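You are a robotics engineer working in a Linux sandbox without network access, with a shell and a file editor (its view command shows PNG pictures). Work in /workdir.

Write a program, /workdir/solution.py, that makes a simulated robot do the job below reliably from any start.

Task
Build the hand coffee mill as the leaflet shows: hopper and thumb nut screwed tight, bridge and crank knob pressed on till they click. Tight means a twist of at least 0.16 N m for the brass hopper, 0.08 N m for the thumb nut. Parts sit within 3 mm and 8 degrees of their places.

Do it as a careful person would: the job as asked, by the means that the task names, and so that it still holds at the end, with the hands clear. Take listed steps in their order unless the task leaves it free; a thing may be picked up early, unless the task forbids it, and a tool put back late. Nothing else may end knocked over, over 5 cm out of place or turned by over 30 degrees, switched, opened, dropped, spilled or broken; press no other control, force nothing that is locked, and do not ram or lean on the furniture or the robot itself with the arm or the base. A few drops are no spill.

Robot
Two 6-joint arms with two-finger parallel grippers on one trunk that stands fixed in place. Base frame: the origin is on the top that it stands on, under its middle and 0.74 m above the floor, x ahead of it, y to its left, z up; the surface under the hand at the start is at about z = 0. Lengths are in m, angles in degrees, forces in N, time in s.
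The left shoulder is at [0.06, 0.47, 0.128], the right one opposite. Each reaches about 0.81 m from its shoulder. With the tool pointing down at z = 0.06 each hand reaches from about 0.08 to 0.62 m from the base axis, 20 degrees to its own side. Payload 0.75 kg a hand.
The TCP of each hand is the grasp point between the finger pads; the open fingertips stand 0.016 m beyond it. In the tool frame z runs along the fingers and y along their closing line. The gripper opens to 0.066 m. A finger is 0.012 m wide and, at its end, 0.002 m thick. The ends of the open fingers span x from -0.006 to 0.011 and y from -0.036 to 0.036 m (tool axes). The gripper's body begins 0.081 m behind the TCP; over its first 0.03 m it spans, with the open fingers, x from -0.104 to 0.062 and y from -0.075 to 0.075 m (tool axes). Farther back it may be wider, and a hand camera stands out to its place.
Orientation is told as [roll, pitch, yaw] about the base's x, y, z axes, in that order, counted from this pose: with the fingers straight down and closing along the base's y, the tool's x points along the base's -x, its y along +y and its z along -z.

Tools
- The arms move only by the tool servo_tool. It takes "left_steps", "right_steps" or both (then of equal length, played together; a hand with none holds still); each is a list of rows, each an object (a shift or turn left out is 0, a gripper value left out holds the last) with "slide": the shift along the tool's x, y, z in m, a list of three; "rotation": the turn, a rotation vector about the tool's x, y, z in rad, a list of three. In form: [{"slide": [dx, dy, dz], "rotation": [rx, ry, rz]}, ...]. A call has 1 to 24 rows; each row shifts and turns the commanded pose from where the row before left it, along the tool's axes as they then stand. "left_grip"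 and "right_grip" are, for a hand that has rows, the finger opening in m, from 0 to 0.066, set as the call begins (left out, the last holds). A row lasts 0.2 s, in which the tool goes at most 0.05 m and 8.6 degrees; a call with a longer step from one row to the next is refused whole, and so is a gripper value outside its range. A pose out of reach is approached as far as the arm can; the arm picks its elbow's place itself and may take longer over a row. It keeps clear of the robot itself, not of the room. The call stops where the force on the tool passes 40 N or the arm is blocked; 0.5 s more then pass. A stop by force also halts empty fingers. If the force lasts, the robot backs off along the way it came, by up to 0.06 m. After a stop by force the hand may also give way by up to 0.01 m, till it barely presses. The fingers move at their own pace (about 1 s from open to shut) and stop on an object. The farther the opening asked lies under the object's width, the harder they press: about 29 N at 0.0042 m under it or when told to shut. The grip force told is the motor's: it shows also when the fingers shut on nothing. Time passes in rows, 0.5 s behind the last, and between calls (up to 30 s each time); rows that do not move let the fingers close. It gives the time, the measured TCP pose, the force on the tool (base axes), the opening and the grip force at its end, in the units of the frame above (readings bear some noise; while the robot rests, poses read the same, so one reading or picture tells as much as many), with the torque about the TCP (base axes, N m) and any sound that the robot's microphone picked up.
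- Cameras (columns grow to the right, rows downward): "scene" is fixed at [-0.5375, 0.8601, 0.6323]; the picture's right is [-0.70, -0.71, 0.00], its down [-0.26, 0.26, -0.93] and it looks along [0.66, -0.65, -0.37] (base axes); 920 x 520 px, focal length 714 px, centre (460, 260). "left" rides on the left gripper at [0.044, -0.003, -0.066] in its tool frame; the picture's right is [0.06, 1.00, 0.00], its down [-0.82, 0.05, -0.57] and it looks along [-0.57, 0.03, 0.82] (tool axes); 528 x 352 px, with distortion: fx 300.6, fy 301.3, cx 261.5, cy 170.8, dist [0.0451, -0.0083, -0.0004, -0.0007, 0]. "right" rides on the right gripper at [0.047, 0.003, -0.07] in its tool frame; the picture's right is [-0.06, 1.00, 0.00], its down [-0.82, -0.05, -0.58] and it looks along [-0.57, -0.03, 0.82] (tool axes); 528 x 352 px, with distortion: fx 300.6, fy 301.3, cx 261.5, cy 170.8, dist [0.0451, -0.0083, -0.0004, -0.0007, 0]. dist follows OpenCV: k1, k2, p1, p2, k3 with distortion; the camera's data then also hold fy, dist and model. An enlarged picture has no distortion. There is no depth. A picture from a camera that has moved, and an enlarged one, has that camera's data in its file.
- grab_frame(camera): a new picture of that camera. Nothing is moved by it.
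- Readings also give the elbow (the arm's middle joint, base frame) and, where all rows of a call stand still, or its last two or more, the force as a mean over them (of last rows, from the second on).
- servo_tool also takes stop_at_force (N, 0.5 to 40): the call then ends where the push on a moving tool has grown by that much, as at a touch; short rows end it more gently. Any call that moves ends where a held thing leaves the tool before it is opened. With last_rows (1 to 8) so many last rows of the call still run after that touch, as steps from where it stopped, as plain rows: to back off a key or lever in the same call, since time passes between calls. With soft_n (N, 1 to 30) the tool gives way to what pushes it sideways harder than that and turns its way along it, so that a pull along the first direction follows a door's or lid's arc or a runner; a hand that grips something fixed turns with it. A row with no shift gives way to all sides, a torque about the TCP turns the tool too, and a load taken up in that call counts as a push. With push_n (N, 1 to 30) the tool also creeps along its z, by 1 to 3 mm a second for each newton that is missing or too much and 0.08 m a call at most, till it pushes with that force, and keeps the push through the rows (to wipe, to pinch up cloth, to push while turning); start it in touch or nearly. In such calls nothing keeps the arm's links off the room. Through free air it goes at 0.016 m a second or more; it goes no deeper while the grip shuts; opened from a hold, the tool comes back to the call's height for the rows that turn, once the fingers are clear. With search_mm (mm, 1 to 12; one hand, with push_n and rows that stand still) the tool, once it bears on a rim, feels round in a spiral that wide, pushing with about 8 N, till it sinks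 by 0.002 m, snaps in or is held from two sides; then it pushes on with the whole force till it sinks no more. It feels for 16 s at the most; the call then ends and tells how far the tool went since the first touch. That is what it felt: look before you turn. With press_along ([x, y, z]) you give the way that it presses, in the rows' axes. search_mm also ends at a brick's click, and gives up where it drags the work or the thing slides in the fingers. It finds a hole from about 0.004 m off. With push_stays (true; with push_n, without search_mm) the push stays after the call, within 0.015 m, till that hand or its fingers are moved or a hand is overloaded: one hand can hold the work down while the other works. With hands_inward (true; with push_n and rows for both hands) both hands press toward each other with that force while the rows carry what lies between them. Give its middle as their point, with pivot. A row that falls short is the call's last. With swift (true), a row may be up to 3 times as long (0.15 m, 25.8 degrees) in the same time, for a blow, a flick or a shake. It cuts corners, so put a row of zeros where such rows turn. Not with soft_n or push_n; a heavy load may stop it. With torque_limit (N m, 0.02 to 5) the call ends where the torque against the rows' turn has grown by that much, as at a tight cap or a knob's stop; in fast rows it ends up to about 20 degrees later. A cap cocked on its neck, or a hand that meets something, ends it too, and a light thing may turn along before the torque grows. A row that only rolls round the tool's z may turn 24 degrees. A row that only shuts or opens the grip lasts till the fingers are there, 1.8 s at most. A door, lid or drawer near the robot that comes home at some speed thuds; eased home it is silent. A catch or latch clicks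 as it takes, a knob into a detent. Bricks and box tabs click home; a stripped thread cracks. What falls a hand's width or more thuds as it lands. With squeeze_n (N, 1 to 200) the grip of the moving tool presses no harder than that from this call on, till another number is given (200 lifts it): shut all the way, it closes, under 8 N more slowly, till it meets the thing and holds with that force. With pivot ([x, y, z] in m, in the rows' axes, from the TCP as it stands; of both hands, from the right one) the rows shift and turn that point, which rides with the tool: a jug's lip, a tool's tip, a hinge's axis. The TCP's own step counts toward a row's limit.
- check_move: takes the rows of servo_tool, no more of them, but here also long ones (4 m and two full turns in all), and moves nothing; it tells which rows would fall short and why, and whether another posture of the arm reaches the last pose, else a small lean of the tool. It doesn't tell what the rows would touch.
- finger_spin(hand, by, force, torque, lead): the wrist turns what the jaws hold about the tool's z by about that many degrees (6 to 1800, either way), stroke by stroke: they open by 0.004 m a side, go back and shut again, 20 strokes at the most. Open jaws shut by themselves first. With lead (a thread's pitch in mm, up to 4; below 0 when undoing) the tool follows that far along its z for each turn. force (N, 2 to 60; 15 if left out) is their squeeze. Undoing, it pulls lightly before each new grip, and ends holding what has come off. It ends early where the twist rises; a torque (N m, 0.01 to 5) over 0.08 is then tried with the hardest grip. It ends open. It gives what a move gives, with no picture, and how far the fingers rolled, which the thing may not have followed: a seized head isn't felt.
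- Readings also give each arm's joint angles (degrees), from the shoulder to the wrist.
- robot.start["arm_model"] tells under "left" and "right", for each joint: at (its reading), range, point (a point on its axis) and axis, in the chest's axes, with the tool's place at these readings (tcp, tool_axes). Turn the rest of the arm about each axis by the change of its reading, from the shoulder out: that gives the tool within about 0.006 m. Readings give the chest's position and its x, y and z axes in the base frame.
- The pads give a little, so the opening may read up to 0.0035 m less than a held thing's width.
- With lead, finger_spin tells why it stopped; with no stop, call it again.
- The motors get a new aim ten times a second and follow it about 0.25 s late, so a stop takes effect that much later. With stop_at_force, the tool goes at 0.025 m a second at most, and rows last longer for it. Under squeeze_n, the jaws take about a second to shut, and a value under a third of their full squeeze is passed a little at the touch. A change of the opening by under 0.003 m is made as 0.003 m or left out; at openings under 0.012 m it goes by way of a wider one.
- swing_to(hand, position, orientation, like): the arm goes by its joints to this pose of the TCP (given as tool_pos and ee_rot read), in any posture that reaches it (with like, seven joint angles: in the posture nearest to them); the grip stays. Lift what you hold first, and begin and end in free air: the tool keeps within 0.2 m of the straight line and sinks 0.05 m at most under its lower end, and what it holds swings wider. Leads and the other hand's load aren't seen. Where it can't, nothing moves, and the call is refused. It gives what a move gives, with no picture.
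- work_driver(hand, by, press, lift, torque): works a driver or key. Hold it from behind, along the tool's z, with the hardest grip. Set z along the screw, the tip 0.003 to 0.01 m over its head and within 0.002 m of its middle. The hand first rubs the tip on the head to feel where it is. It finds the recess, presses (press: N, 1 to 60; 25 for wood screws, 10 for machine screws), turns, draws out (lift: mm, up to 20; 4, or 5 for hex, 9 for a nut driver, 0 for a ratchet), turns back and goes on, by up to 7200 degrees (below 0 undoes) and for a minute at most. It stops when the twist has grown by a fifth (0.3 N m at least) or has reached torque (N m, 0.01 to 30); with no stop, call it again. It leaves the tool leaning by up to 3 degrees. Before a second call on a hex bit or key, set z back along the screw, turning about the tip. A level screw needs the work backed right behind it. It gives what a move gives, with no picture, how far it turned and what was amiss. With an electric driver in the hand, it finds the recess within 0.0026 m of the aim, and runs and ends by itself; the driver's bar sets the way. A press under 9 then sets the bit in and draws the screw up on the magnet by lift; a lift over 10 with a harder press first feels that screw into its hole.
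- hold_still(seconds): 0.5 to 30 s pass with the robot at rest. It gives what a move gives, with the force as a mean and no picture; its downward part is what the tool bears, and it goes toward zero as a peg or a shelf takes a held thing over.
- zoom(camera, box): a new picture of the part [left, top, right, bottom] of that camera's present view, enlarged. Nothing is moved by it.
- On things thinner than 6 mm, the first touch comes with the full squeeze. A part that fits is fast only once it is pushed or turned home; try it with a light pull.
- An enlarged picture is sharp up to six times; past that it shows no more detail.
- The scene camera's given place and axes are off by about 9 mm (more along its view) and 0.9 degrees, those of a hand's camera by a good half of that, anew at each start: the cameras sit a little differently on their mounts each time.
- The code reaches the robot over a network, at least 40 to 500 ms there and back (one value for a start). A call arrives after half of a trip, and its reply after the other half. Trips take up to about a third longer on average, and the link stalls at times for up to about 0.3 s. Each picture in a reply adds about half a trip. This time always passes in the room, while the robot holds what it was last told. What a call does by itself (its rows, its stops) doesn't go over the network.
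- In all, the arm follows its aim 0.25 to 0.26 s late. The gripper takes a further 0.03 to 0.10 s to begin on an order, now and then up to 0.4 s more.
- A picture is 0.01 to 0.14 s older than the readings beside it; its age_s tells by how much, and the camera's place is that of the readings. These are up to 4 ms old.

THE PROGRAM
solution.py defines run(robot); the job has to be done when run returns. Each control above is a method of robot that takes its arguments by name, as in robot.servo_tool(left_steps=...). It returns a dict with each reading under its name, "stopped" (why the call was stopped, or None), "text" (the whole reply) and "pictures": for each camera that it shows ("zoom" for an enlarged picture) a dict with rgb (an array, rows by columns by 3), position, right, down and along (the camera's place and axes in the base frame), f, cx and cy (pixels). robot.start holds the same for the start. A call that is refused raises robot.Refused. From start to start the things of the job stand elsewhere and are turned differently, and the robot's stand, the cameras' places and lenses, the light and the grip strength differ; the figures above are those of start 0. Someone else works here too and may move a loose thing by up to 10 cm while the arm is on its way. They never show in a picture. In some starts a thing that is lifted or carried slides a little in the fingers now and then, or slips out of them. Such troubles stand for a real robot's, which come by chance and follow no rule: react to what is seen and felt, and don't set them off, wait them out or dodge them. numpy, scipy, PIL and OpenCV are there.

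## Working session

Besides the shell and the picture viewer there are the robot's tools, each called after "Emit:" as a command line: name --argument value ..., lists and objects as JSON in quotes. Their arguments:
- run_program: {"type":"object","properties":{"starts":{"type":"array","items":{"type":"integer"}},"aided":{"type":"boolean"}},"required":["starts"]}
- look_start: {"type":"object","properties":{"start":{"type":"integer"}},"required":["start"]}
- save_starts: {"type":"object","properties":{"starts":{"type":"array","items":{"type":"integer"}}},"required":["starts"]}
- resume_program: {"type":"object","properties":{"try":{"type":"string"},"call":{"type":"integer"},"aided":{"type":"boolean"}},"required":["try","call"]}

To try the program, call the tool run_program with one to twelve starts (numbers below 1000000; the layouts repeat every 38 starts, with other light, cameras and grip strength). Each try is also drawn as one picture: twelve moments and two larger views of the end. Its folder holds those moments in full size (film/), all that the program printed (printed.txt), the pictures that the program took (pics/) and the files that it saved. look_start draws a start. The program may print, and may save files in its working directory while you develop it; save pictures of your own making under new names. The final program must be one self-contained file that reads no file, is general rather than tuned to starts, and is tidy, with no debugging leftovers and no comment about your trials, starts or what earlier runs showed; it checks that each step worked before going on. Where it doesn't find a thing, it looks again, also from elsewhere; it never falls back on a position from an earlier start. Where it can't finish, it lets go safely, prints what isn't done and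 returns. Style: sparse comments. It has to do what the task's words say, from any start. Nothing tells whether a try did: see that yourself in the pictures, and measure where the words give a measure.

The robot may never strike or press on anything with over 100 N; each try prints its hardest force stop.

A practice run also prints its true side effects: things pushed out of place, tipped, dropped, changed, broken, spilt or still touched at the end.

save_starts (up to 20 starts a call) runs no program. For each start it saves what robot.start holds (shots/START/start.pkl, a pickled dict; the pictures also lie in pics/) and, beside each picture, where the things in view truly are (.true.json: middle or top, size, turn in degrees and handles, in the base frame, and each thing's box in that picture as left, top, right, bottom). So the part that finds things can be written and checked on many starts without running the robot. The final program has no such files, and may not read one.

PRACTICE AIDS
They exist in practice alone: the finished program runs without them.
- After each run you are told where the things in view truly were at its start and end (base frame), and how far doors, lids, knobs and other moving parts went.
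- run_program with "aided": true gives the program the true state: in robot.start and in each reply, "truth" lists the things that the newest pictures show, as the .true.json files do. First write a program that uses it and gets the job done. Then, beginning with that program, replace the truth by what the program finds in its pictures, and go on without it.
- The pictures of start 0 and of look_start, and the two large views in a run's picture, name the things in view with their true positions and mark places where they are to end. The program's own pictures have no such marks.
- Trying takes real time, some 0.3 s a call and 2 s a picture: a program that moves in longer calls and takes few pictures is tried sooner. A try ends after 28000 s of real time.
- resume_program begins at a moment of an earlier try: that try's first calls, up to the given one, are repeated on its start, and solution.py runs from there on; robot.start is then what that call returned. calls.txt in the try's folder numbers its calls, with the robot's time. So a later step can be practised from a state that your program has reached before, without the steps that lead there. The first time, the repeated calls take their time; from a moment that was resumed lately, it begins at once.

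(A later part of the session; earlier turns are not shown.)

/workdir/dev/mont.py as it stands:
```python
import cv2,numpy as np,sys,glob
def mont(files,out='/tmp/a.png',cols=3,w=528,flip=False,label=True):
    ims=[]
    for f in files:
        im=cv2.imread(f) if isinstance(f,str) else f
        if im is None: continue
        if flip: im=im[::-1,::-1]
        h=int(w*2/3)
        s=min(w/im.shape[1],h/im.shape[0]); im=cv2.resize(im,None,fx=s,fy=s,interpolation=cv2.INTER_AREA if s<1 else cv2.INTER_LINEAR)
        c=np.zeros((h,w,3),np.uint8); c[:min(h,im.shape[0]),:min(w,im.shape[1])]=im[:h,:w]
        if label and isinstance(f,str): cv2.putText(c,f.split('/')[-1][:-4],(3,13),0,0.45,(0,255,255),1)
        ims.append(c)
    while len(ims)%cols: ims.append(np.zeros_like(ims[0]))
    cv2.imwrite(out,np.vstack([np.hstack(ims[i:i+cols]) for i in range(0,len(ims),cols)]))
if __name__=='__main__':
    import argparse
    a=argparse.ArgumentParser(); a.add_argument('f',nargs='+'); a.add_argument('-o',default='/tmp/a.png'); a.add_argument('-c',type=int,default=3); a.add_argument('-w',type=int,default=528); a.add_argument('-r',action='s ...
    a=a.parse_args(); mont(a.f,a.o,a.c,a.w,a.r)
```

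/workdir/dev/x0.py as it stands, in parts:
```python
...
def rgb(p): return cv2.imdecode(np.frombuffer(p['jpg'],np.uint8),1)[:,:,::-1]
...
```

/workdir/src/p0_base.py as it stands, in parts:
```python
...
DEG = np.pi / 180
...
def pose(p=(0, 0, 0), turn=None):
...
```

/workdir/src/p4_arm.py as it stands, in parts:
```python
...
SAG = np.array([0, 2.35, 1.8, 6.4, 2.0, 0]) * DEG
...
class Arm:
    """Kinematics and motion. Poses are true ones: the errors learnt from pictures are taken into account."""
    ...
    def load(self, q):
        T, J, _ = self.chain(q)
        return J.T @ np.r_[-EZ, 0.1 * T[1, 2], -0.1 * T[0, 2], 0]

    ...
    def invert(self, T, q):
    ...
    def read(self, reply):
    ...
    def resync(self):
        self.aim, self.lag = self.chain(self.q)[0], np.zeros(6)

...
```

View /tmp/a.png

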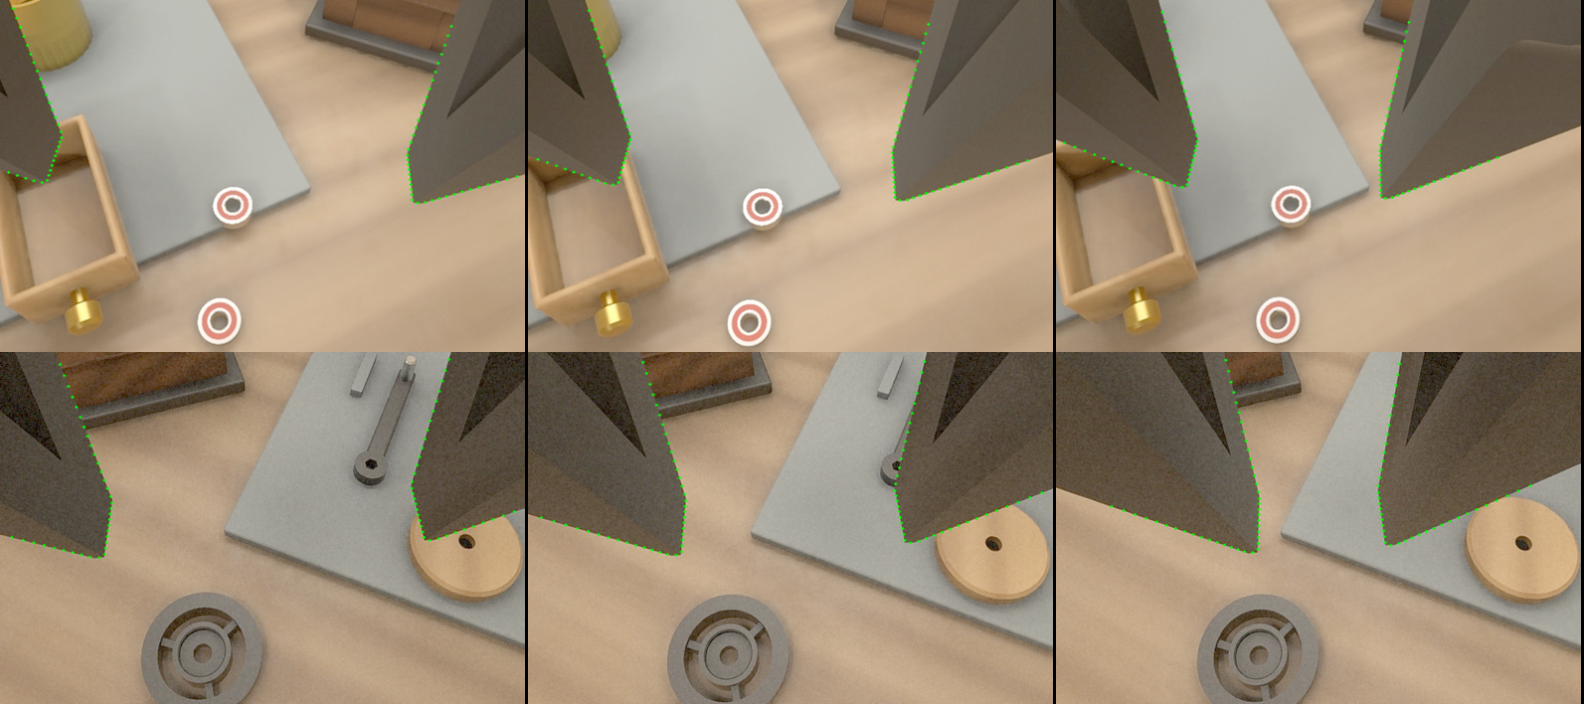

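```bash
cd /workdir/dev; cat > a19.py <<'EOF'
from vz import *
import json
LL=load(9)
for n,name,kw,d in LL:
    if name=='servo_tool' and 'right_steps' in kw and n>320 and n<395: print(n,(d['stopped'] or '')[30:70],d['right_elbow'],d['right_tool_pos'],d['right_joint angles'])
print(LL[0][3]['arm_model']['right'])
B={}
for s in range(38):
    for f in glob.glob(f'/workdir/shots/{s}/pics/*.true.json'):
        for t in json.load(open(f))['things']: B.setdefault(t['name'],{})[s]=t['centre']+[t['yaw'],t['tilt']]
for k in('crank board','burr board','mill leaflet','spindle','mill case'):
    a=np.array(list(B[k].values())); print(k,len(a),a.min(0).tolist(),a.max(0).tolist())
EOF
python3 a19.py
```

```text
321  [0.0411, -0.4929, 0.432] [0.223, -0.2591, 0.1972] [50.6, -16.9, 0.0, 113.7, 2.2, 83.6, 54.9]
322  [0.0472, -0.491, 0.4329] [0.2089, -0.2396, 0.1971] [57.8, -15.9, 0.0, 112.8, -0.9, 82.7, 74.9]
323  [0.0589, -0.471, 0.4341] [0.2104, -0.2362, 0.113] [58.0, -11.5, 0.0, 125.4, -1.2, 64.6, 75.1]
325  [0.0438, -0.4961, 0.432] [0.2088, -0.2392, 0.204] [58.0, -17.0, 0.0, 112.5, -1.1, 82.7, 74.8]
326  the arm was blocked (upper arm on somet [0.0382, -0.5689, 0.4169] [0.1602, -0.2807, 0.2027] [77.3, -30.6, 0.0, 124.9, -16.4, 83.3, 78.3]
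327  the arm was blocked (upper arm on somet [0.0382, -0.5689, 0.4169] [0.1652, -0.2858, 0.1834] [77.2, -30.6, 0.0, 128.9, -18.3, 80.0, 78.3]
329  the arm was blocked (upper arm on somet [0.0382, -0.5689, 0.4169] [0.1693, -0.2852, 0.1926] [77.2, -30.6, 0.0, 127.4, -19.4, 81.4, 79.5]
330  [0.0531, -0.5481, 0.424] [0.0778, -0.3128, 0.2036] [84.9, -26.1, 0.0, 121.9, -1.0, 102.2, 4.1]
331  [0.0559, -0.5092, 0.431] [0.0779, -0.3145, 0.0893] [84.4, -18.7, 0.0, 139.2, -0.8, 77.7, 3.7]
333  [0.0519, -0.5529, 0.4219] [0.0789, -0.3188, 0.2014] [84.3, -27.1, 0.0, 123.0, -1.1, 102.3, 2.5]
334  the arm was blocked (upper arm on somet [0.0502, -0.571, 0.417] [0.0779, -0.3256, 0.1998] [84.3, -30.6, 0.0, 125.1, -1.0, 100.6, 2.7]
335  the arm was blocked (upper arm on somet [0.0502, -0.571, 0.417] [0.0764, -0.3294, 0.1808] [84.3, -30.6, 0.0, 128.9, -0.7, 97.3, 1.8]
337  the arm was blocked (upper arm on somet [0.0502, -0.571, 0.417] [0.0769, -0.3291, 0.1838] [84.3, -30.6, 0.0, 128.3, -0.9, 97.9, 2.8]
338  the arm was blocked (upper arm on somet [0.0371, -0.5689, 0.417] [0.085, -0.3336, 0.1837] [76.7, -30.6, 0.0, 128.6, 2.0, 98.7, -10.1]
339  the arm was blocked (upper arm on somet [0.04, -0.5689, 0.4168] [0.0801, -0.3349, 0.163] [78.5, -30.5, 0.0, 132.5, 2.1, 94.3, -18.3]
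341  the arm was blocked (upper arm on somet [0.039, -0.569, 0.4171] [0.0784, -0.3378, 0.1604] [78.1, -30.6, 0.0, 133.1, 2.6, 94.4, -26.1]
342  the arm was blocked (upper arm on somet [0.0401, -0.5691, 0.417] [0.0809, -0.3325, 0.165] [78.5, -30.5, 0.0, 132.0, 2.0, 94.2, -6.7]
343  the arm was blocked (upper arm on somet [0.0401, -0.5691, 0.417] [0.0709, -0.3302, 0.1245] [78.9, -30.6, 0.0, 139.6, 4.7, 83.5, 19.0]
345  the arm was blocked (upper arm on somet [0.0401, -0.5691, 0.417] [0.0701, -0.3299, 0.1304] [78.8, -30.5, 0.0, 138.5, 5.0, 85.1, 26.0]
346  [-0.08, -0.461, 0.3999] [0.15, -0.4958, 0.1529] [-3.9, -38.5, 0.0, 139.7, -5.6, 97.2, 63.8]
347  the force on the tool passed its limit  [-0.0799, -0.4058, 0.3918] [0.1198, -0.5244, 0.16] [-24.5, -41.5, 0.0, 140.1, -7.2, 100.6, 72.7]
348  [0.1508, -0.3769, 0.4051] [0.3129, -0.2149, 0.1943] [45.8, 13.9, 0.0, 80.6, -1.1, 106.0, 2.9]
349  [0.1508, -0.3769, 0.4051] [0.3131, -0.215, 0.1944] [45.8, 13.9, 0.0, 80.5, -1.1, 106.0, 2.9]
350  [0.1559, -0.371, 0.401] [0.316, -0.2126, 0.1344] [45.8, 15.5, 0.0, 89.5, -1.1, 93.8, 2.8]
352  [0.1481, -0.38, 0.407] [0.3143, -0.2137, 0.2009] [45.8, 13.1, 0.0, 80.1, -1.0, 105.7, 2.8]
353  [0.0408, -0.4892, 0.4329] [0.2794, -0.2488, 0.2052] [46.1, -16.3, 0.0, 112.4, -1.4, 72.3, 3.4]
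354  [0.0621, -0.4671, 0.4338] [0.2776, -0.2488, 0.1042] [46.1, -10.6, 0.0, 127.0, -1.2, 52.7, 3.1]
356  [0.0401, -0.4901, 0.4328] [0.2775, -0.2499, 0.2043] [46.0, -16.6, 0.0, 112.8, -1.2, 72.3, 3.0]
357  [0.0611, -0.4701, 0.434] [0.3474, -0.3301, 0.1992] [8.7, -11.0, 0.0, 112.4, 29.2, 77.2, -90.3]
358  [0.106, -0.4631, 0.4301] [0.3444, -0.3318, 0.084] [8.3, -2.5, 0.0, 127.3, 34.5, 57.6, -104.5]
360  [0.0589, -0.47, 0.434] [0.3461, -0.3286, 0.2002] [8.8, -11.4, 0.0, 112.7, 29.5, 76.9, -91.0]
361  [0.097, -0.421, 0.4279] [0.2775, -0.1809, 0.1988] [53.0, 0.4, 0.0, 95.2, 0.1, 84.0, 65.9]
362  [0.0969, -0.4179, 0.427] [0.2747, -0.1763, 0.198] [54.5, 0.8, 0.0, 94.9, -1.2, 83.9, 71.6]
363  [0.1069, -0.403, 0.423] [0.2739, -0.1724, 0.1186] [54.8, 4.4, 0.0, 106.0, -1.0, 68.8, 72.2]
365  [0.0972, -0.418, 0.4268] [0.2751, -0.1719, 0.2011] [54.9, 0.8, 0.0, 94.3, -1.2, 83.5, 71.8]
366 : the arm was blocked (upper arm on some [0.0339, -0.5681, 0.4169] [0.2134, -0.2405, 0.203] [75.4, -30.6, 0.0, 129.9, -30.7, 62.6, 67.3]
367  [0.0512, -0.5171, 0.43] [0.2061, -0.2365, 0.0768] [79.0, -20.1, 0.0, 151.7, -57.8, 35.7, 100.6]
369  the arm was blocked (upper arm on somet [0.0401, -0.5691, 0.4169] [0.21, -0.2315, 0.1575] [78.9, -30.5, 0.0, 141.9, -42.8, 48.1, 78.7]
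370  [0.0799, -0.404, 0.4261] [0.1492, -0.1786, 0.1983] [73.6, 1.9, 0.0, 95.4, -1.0, 100.9, 3.0]
371  [0.0842, -0.3871, 0.421] [0.1475, -0.1825, 0.1193] [73.7, 5.2, 0.0, 106.9, -1.0, 86.6, 3.0]
373  [0.0781, -0.407, 0.427] [0.1464, -0.1831, 0.2004] [73.8, 1.1, 0.0, 96.0, -0.9, 101.5, 3.1]
374  [0.036, -0.556, 0.421] [0.1323, -0.2309, 0.2046] [74.3, -28.2, 0.0, 122.1, -1.4, 74.6, 3.9]
375  [0.0458, -0.518, 0.43] [0.1337, -0.231, 0.0893] [73.7, -20.5, 0.0, 139.3, -1.3, 50.7, 3.2]
377  [0.0349, -0.558, 0.4198] [0.1325, -0.2313, 0.2043] [74.1, -28.6, 0.0, 122.5, -1.3, 74.3, 3.4]
378  [0.021, -0.4899, 0.431] [0.2283, -0.2724, 0.1963] [27.6, -19.5, 0.0, 121.1, 29.3, 82.6, -97.8]
379  [0.0759, -0.462, 0.4331] [0.23, -0.2723, 0.0666] [27.8, -7.9, 0.0, 137.6, 34.5, 57.6, -114.2]
381  [0.0161, -0.4929, 0.43] [0.2298, -0.2734, 0.2017] [27.6, -20.6, 0.0, 120.7, 28.8, 82.2, -97.8]
382  [0.06, -0.47, 0.434] [0.1082, -0.1709, 0.204] [80.6, -11.3, 0.0, 107.0, 0.4, 82.9, 61.5]
383  [0.06, -0.467, 0.4339] [0.0945, -0.1647, 0.2035] [84.7, -10.6, 0.0, 106.5, -1.7, 82.6, 74.0]
384  [0.063, -0.4372, 0.4318] [0.0933, -0.1637, 0.1031] [84.6, -5.1, 0.0, 120.6, -1.3, 63.1, 74.1]
386  [0.0611, -0.465, 0.4341] [0.0941, -0.1637, 0.2021] [84.1, -10.3, 0.0, 106.4, -0.8, 82.4, 73.4]
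387  the arm was blocked (upper arm on somet [0.089, -0.5689, 0.416] [0.0717, -0.2385, 0.1993] [106.4, -30.9, 0.0, 127.4, -23.2, 77.2, 75.7]
388  the arm was blocked (upper arm on somet [0.09, -0.5691, 0.4159] [0.0823, -0.2464, 0.1567] [106.9, -30.9, 0.0, 136.5, -27.4, 69.8, 78.5]
390  the arm was blocked (upper arm on somet [0.09, -0.5691, 0.4159] [0.0898, -0.2485, 0.1574] [106.9, -30.9, 0.0, 136.9, -29.4, 70.8, 77.3]
391  [0.1401, -0.426, 0.4199] [0.3436, -0.3118, 0.2013] [28.8, 6.0, 0.0, 89.7, 0.6, 103.1, 2.8]
392  [0.1629, -0.411, 0.4099] [0.3453, -0.3052, 0.1012] [30.0, 11.6, 0.0, 101.9, 0.1, 85.3, 2.9]
394  [0.141, -0.425, 0.4201] [0.3454, -0.3119, 0.1992] [29.2, 6.4, 0.0, 89.6, -0.5, 102.9, 2.6]
{'at': [50.72, 9.97, 0.0, 74.07, 0.07, 97.2, 50.36], 'range': [[-175.0, 175.0], [-104.0, 70.0], [0.0, 0.0], [2.0, 178.0], [-175.0, 175.0], [-105.0, 126.0], [-175.0, 175.0]], 'point': [[0.06, -0.47, -0.048], [0.06, -0.47, 0.0], [0.06, -0.47, 0.0], [0.13, -0.3844, 0.2852], [0.2559, -0.2304, 0.306], [0.3189, -0.1534, 0.3164], [0.3174, -0.1551, 0.2116]], 'axis': [[0.0, 0.0, 1.0], [-0.7741, 0.6331, 0.0], [0.0, 0.0, 0.0], [-0.7741, 0.6331, 0.0], [0.6297, 0.7699, 0.1039], [-0.7741, 0.633, 0.0011], [-0.0145, -0.0159, -0.9998]], 'slides': [False, False, False, False, False, False, False], 'tcp': [0.3161, -0.1566, 0.1167], 'tool_axes': [[-0.9999, -0.0056, 0.0138], [-0.0058, 0.9999, -0.0159], [-0.0137, -0.0159, -0.9998]]}
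crank board 38 [0.305, -0.338, 0.008, -98.0, 0.0] [0.373, -0.256, 0.008, -85.0, 0.0]
burr board 36 [0.308, 0.216, 0.017, -103.0, 0.0] [0.409, 0.305, 0.017, -75.0, 0.0]
mill leaflet 11 [0.573, -0.338, 0.133, -92.0, 0.0] [0.63, -0.24, 0.133, -89.0, 0.0]
spindle 35 [0.381, 0.301, 0.074, -103.0, 0.0] [0.506, 0.392, 0.074, -75.0, 0.0]
mill case 38 [0.279, -0.068, 0.045, -180.0, 0.0] [0.451, 0.017, 0.045, 164.0, 0.0]
```

```bash
cd /workdir; python3 dev/mont.py -c 4 -w 480 shots/{1,2,3,5,8,11,17,20,23,26,29,35}/pics/000_scene.png
```

```text
(no output)
```

View /tmp/a.png

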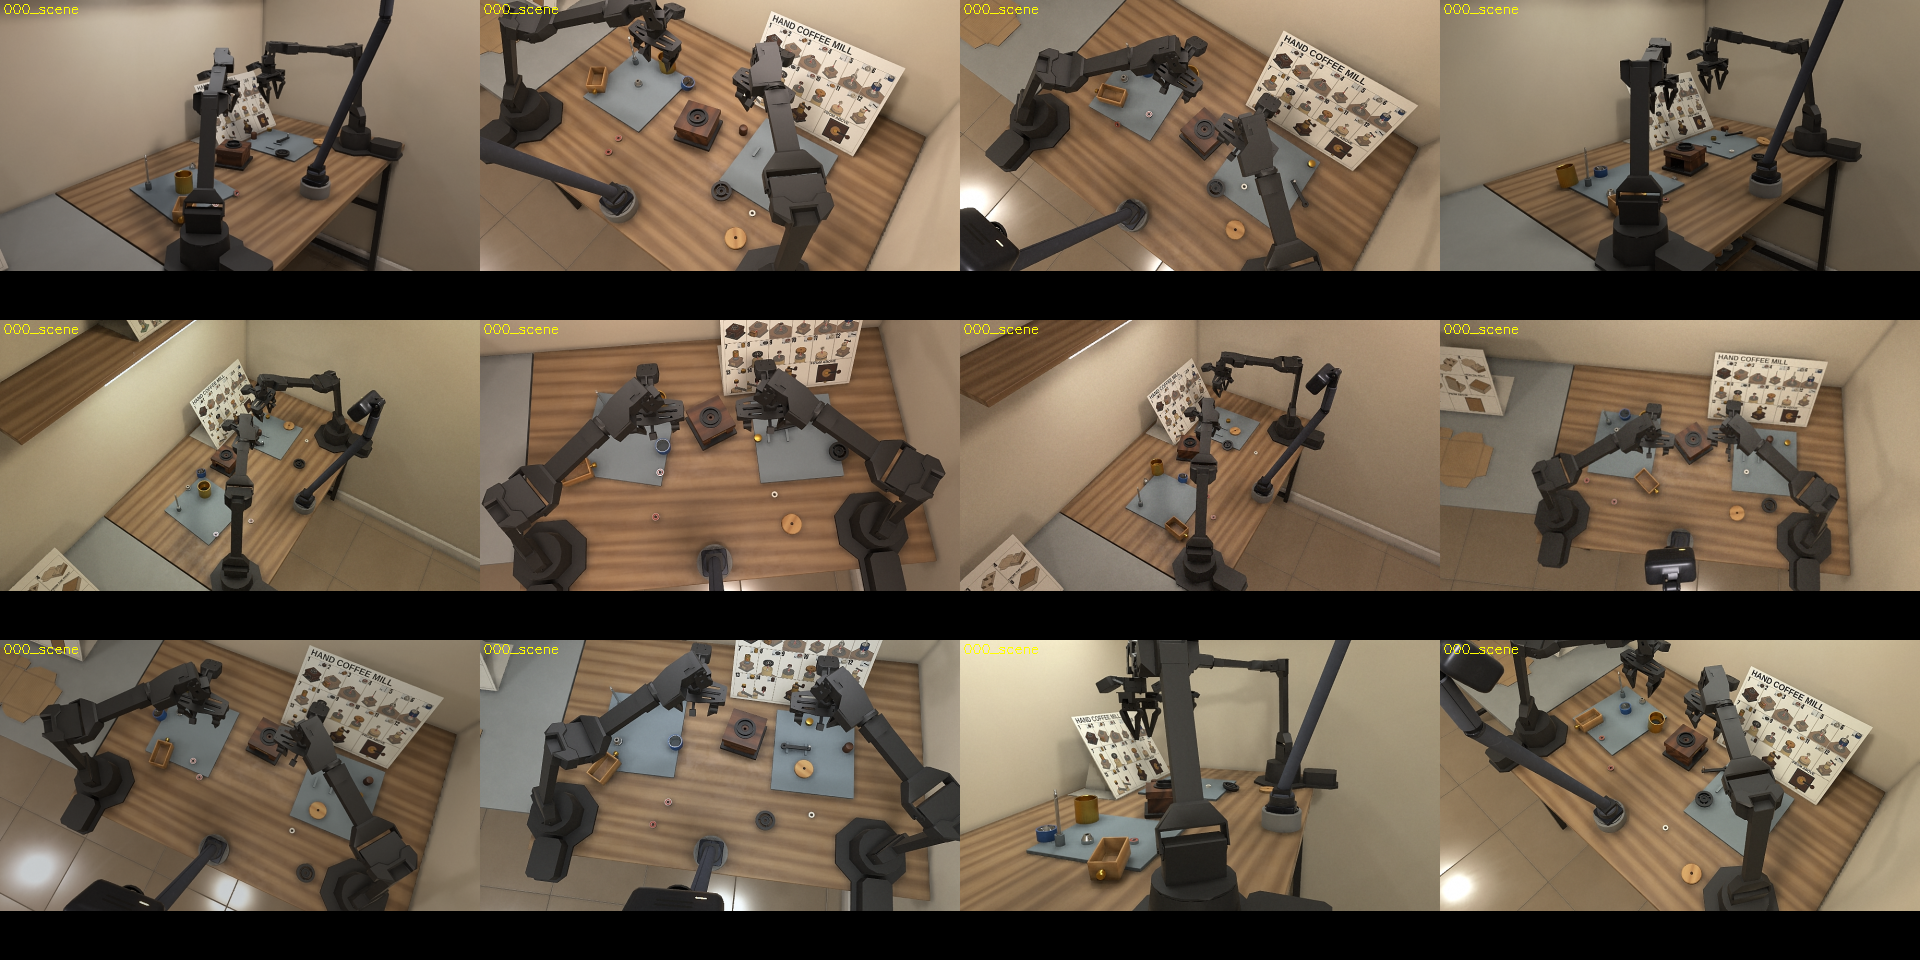

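```bash
cd /workdir/dev
cat > a20.py <<'EOF'
from vz import *
def track(run):
    L=load(run)
    class R: pass
    r=R(); st=dict(L[0][3]); st['pictures']={k:{**p,'rgb':rgb(p)} for k,p in st['pictures'].items()}; r.start=st
    arms={s:Arm(r,s) for s in('left','right')}; qa={s:arms[s].q.copy() for s in arms}; out=[]
    for n,name,kw,d in L[1:]:
        if name!='servo_tool': continue
        s='left' if 'left_steps' in kw else 'right'; a=arms[s]; q0=a.q.copy(); seq=[qa[s].copy()]
        for row in kw[s+'_steps']:
            a.aim=a.aim@pose(row['slide'],row.get('rotation',[0,0,0])); qa[s]=a.invert(a.aim,qa[s]); seq.append(qa[s].copy())
        a.read(d)
        if d['stopped']: a.resync(); qa[s]=a.q.copy(); continue
        out.append((n,s,q0,a.q.copy(),np.array(seq),a.load(a.q)))
    return out
if __name__=='__main__':
  O=[o for o in track(9) if len(o[4])>5 and not(325<o[0]<348) and o[0]<366]
  for s in('left','right'):
    for j in range(6):
        X=[];Y=[];
        for n,sd,q0,q,seq,ld in O:
            if sd!=s: continue
            last=seq[-2][j]-seq[-5][j]; rel=seq[-1][j]-seq[-2][j]
            if abs(q[j]-q0[j])<1*DEG or abs(last)<0.1*DEG: continue
            X.append([ld[j],1,-np.sign(last),(q[j]-q0[j])]); Y.append((q[j]-seq[-2][j])/DEG)
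        X=np.array(X);Y=np.array(Y)
        if j in(0,5): X[:,0]=0
        c=np.linalg.lstsq(X,Y,rcond=None)[0]; r=Y-X@c; print(s,j,len(Y),c,'sd',r.std().round(2),'load range',X[:,0].min().round(2),X[:,0].max().round(2))
EOF
python3 a20.py
```

```text
left 0 38 [ 0.   -0.39  0.5   0.72] sd 0.66 load range 0.0 0.0
left 1 93 [10.6  -3.74  1.29  0.21] sd 1.79 load range 0.09 0.52
left 2 108 [-20.65   3.42  -0.37  -0.23] sd 2.41 load range 0.21 0.34
left 3 54 [67.48 -1.3   1.45  1.4 ] sd 3.38 load range -0.06 0.05
left 4 107 [35.99  3.79 -0.2   0.12] sd 3.16 load range -0.03 0.06
left 5 66 [0.   1.1  2.43 1.45] sd 5.44 load range 0.0 0.0
right 0 20 [0.   0.14 0.46 0.87] sd 0.49 load range 0.0 0.0
right 1 37 [2.1  0.11 0.59 0.23] sd 0.2 load range 0.2 0.51
right 2 48 [ 2.75 -0.22  0.4  -0.09] sd 0.29 load range 0.23 0.33
right 3 12 [13.4  -0.4   0.22  1.56] sd 0.36 load range -0.05 0.02
right 4 47 [ 2.19  0.05 -0.14 -0.3 ] sd 0.22 load range -0.03 0.06
right 5 28 [0.   0.35 0.95 1.42] sd 1.18 load range 0.0 0.0
```

```bash
cd /workdir/dev; sed -i 's/O=\[o for o in track(9) if len(o\[4\])>5 and/O=[o for o in track(9) if len(o[4])>5 and abs(o[4][-2]-o[4][-4]).max()<1e-6 and abs(o[4][-1]-o[4][-2]).max()>1e-4 and/' a20.py; python3 a20.py
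```

```text
left 0 32 [ 0.   -0.08  0.2  -0.65] sd 0.18 load range 0.0 0.0
left 1 87 [10.64 -3.87  1.44  0.32] sd 1.77 load range 0.09 0.52
left 2 102 [-20.52   3.42  -0.34  -0.27] sd 2.43 load range 0.21 0.34
left 3 48 [62.03 -1.76  1.19 -0.69] sd 3.38 load range -0.06 0.05
left 4 102 [36.68  3.68 -0.08  0.26] sd 3.2 load range -0.03 0.06
left 5 60 [ 0.    1.95  1.03 -1.65] sd 5.28 load range 0.0 0.0
right 0 17 [ 0.   -0.04  0.31 -0.01] sd 0.09 load range 0.0 0.0
right 1 34 [2.14 0.09 0.64 0.39] sd 0.18 load range 0.2 0.51
right 2 45 [ 3.06 -0.29  0.42 -0.06] sd 0.29 load range 0.23 0.33
right 3 9 [11.72 -0.18  0.05  0.05] sd 0.24 load range -0.05 0.02
right 4 44 [ 2.06  0.05 -0.12 -0.27] sd 0.22 load range -0.03 0.06
right 5 25 [ 0.   -0.07  0.35 -0.01] sd 0.18 load range 0.0 0.0
```

```bash
cd /workdir/dev; cat > a21.py <<'EOF'
from a20 import *
L={e[0]:e for e in load(9)}
for n,sd,q0,q,seq,ld in track(9):
    if sd=='left' and 112<n<200: print(n,len(seq),q/DEG,(q-seq[-1]-SAG*ld)/DEG,L[n][3]['text'].split('\n')[0][:150])
EOF
python3 a21.py | cut -c1-200 | head -50
```

```text
113 15 [  17.13  -36.37  164.84   49.24   48.1  -102.31] [ -0.58  -9.06  -3.7  -10.8    7.61  14.52] time: 204.4
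115 10 [ 17.92 -51.25 142.6   35.68  74.67 -73.4 ] [-0.05 -0.52 -5.25 -1.14  4.52  3.83] time: 207.0
116 20 [  9.89  23.4   65.58  -1.01 111.04  -0.79] [-0.13  0.37 -5.26 -0.15  5.44  0.06] time: 211.4
117 12 [10.28 26.29 81.08 -1.11 91.55 -0.66] [-0.23 -1.47 -2.8  -0.09  4.52  0.01] time: 214.3
119 9 [ 10.46  23.44  65.05  -1.23 110.94  -0.62] [-0.03  0.78 -5.94 -0.22  5.7  -0.06] time: 216.7
120 12 [ 10.06  -3.98 100.91  -1.04  72.39  -0.86] [-0.18 -0.25 -4.87 -0.26  5.49 -0.1 ] time: 219.6
121 13 [ 10.37   3.55 117.5   -0.95  48.17  -0.43] [-0.12 -2.79 -2.55 -0.32  5.82  0.31] time: 222.6
123 10 [ 10.02  -4.   101.16  -1.1   72.25  -0.58] [-0.18 -0.27 -4.35 -0.48  5.43  0.09] time: 225.2
124 19 [ 37.39  -3.92 104.46 -31.45  73.1   83.5 ] [-0.19 -0.6  -4.55  1.03  4.83 -3.43] time: 229.6
125 14 [ 36.97   7.16 120.65 -39.23  50.63 100.55] [-0.46 -2.96 -2.    3.36  4.29 -5.17] time: 232.9
127 10 [ 37.31  -4.17 105.68 -31.51  72.34  84.1 ] [-0.36 -0.61 -3.92  1.13  4.38 -3.09] time: 235.5
128 25 [  5.06   9.28  82.81  -0.93  86.67 -65.94] [ 0.12 -0.3  -4.93 -0.28  5.53  0.37] time: 241.0
129 4 [  5.05   9.28  82.77  -0.89  86.8  -65.96] [-0.11  0.19 -5.34 -0.14  5.62  0.12] time: 242.2
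130 13 [  4.98  14.29  99.98  -0.99  64.79 -65.96] [-0.26 -2.24 -2.33 -0.07  5.04  0.07] time: 245.2
132 10 [  5.04   9.57  83.48  -1.36  86.22 -65.94] [-0.13 -0.07 -4.54 -0.38  5.24 -0.  ] time: 247.8
133 14 [ -9.04 -23.15 126.08  30.2   49.51 -54.8 ] [ 0.13 -1.32 -4.55 -3.52  5.24  4.77] time: 251.1
134 14 [ -9.25  -5.11 144.4   67.37  24.06 -99.73] [ -0.23  -5.7   -1.43 -17.48   1.48  18.98] time: 254.3
136 10 [ -9.28 -23.17 126.55  29.96  49.14 -55.25] [ 0.07 -1.38 -4.27 -3.4   4.98  4.36] time: 256.9
137 14 [27.91  8.96 84.21 -1.33 75.65 -0.29] [-0.23 -0.23 -4.67 -0.18  5.16 -0.15] time: 260.1
138 13 [ 27.99  14.97 100.13  -0.73  53.52  -0.7 ] [-0.29 -2.36 -2.84  0.05  4.97 -0.15] time: 263.2
140 10 [28.04  9.3  84.77 -0.96 75.75 -0.76] [-0.25 -0.08 -4.68 -0.01  5.38 -0.27] time: 265.8
141 18 [ 50.42   7.77  90.67 -30.63  72.84  78.22] [-0.44 -0.55 -4.07  1.25  4.25 -3.2 ] time: 269.8
142 13 [ 50.35  16.63 105.29 -37.54  53.02  92.91] [-0.53 -2.59 -1.94  2.39  3.78 -4.01] time: 272.9
144 10 [ 50.73   7.63  91.   -30.53  72.56  78.55] [-0.35 -0.63 -4.04  1.08  4.14 -2.8 ] time: 275.5
145 25 [ 23.63  23.99  61.4   -1.    93.51 -65.1 ] [ 0.07  0.01 -5.31 -0.26  5.4   0.42] time: 280.9
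146 3 [ 23.61  24.05  61.29  -0.96  93.65 -65.11] [-0.18  0.57 -5.86 -0.15  5.55  0.13] time: 282.0
147 12 [ 23.6   27.17  79.35  -1.14  72.64 -65.02] [-0.21 -1.34 -2.79 -0.22  4.45  0.2 ] time: 284.9
149 9 [ 23.63  24.6   61.04  -0.93  93.89 -65.09] [-0.12  1.1  -6.17 -0.11  5.82  0.17] time: 287.3
150 14 [ 12.83 -10.67 115.3   28.62  45.77 -50.99] [-0.38 -1.17 -3.99 -3.    5.    4.09] time: 290.5
151 14 [ 13.6    4.9  130.42  60.42  22.91 -88.63] [  0.01  -4.08  -1.41 -13.79   2.1   14.77] time: 293.7
153 10 [ 13.08 -10.26 115.06  27.98  45.49 -49.95] [ 0.1  -0.97 -4.03 -3.    4.47  4.34] time: 296.4
154 15 [ 31.88  16.98  74.32  -1.31 107.93  -0.28] [-0.28  0.33 -5.32 -0.01  5.35  0.07] time: 299.8
155 10 [32.28 18.14 84.25 -1.25 96.83 -0.6 ] [-0.2  -0.95 -3.58 -0.12  4.96 -0.04] time: 302.2
157 8 [ 32.29  17.06  75.27  -1.05 107.    -0.36] [-0.12  0.22 -4.56 -0.06  4.92  0.09] time: 304.6
158 11 [ 32.25 -12.09 108.7   -1.01  72.22  -0.48] [-0.12 -0.47 -4.67  0.02  5.42  0.11] time: 307.2
159 11 [ 32.17  -7.   121.45  -0.97  54.87  -0.6 ] [-0.08 -1.93 -3.26  0.03  5.73  0.09] time: 309.9
161 9 [ 32.12 -11.84 108.7   -1.05  71.95  -0.79] [-0.04 -0.15 -4.9  -0.11  5.3  -0.06] time: 312.3
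162 19 [ 65.07  -8.02 109.64 -31.78  75.77  89.42] [-0.66 -0.87 -4.08  1.08  4.28 -3.34] time: 316.5
163 12 [ 65.61  -0.26 122.35 -36.37  58.44 101.92] [-0.44 -2.83 -2.43  2.53  4.23 -4.32] time: 319.4
165 9 [ 65.64  -7.99 109.74 -31.69  75.75  89.79] [-0.44 -0.87 -3.91  1.02  4.43 -3.06] time: 321.8
166 25 [ 24.7    3.74  90.37  -1.17  84.51 -67.05] [ 0.1  -0.6  -4.21 -0.23  5.03  0.54] time: 327.2
167 5 [ 24.37   3.9   90.27  -1.02  84.71 -68.7 ] [-0.1  -0.07 -4.62 -0.31  5.26  0.1 ] time: 328.7
168 10 [ 24.1    7.03 100.78  -0.84  71.08 -68.69] [-0.22 -1.13 -3.71 -0.08  5.23 -0.08] time: 331.1
170 8 [ 24.22   3.68  90.8   -1.05  84.61 -68.54] [-0.12 -0.24 -4.51 -0.12  5.21 -0.11] time: 333.3
171 14 [  5.28 -31.45 132.37  32.29  54.91 -60.68] [ 0.05 -1.13 -4.66 -2.88  4.93  4.73] time: 336.7
172 13 [  5.43 -17.77 149.26  53.94  32.29 -90.26] [  0.08  -5.01  -2.47 -12.45   3.45  14.81] time: 339.7
174 10 [  4.96 -32.05 132.31  31.8   55.45 -61.01] [ 0.13 -1.27 -4.8  -2.96  4.97  4.68] time: 342.3
175 15 [ 46.5   -8.32 107.2   -1.16 100.44  -0.92] [-0.34 -0.34 -4.73  0.03  5.36 -0.43] time: 345.7
176 10 [ 46.76  -5.06 117.61  -1.15  86.78  -0.4 ] [-0.31 -1.49 -3.53  0.05  5.5  -0.27] time: 348.2
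178 8 [ 46.77  -8.74 107.56  -1.06 100.31  -0.65] [-0.33 -0.01 -4.74  0.11  5.21 -0.37] time: 350.4
```

```bash
cd /workdir; ls; wc -l src/*.py dev/*.py
```

```text
dev
pics
runs
shots
solution.py
src
start0
tab.py
   85 src/p0_base.py
  100 src/p1_shape.py
   31 src/p2_parts.py
  141 src/p3_fit.py
  228 src/p4_arm.py
   61 src/p5_calib.py
   14 dev/a1.py
   16 dev/a10.py
   16 dev/a11.py
   18 dev/a12.py
   15 dev/a13.py
   46 dev/a14.py
    9 dev/a15.py
   25 dev/a16.py
   14 dev/a17.py
   30 dev/a18.py
   12 dev/a19.py
    6 dev/a2.py
   28 dev/a20.py
    4 dev/a21.py
   37 dev/a3.py
   23 dev/a4.py
   38 dev/a5.py
    6 dev/a6.py
   44 dev/a7.py
   31 dev/a8.py
   12 dev/a9.py
    6 dev/build.py
   18 dev/mont.py
   72 dev/shapes0.py
   59 dev/t1.py
   30 dev/t2.py
   40 dev/vz.py
   67 dev/x0.py
 1382 total
```

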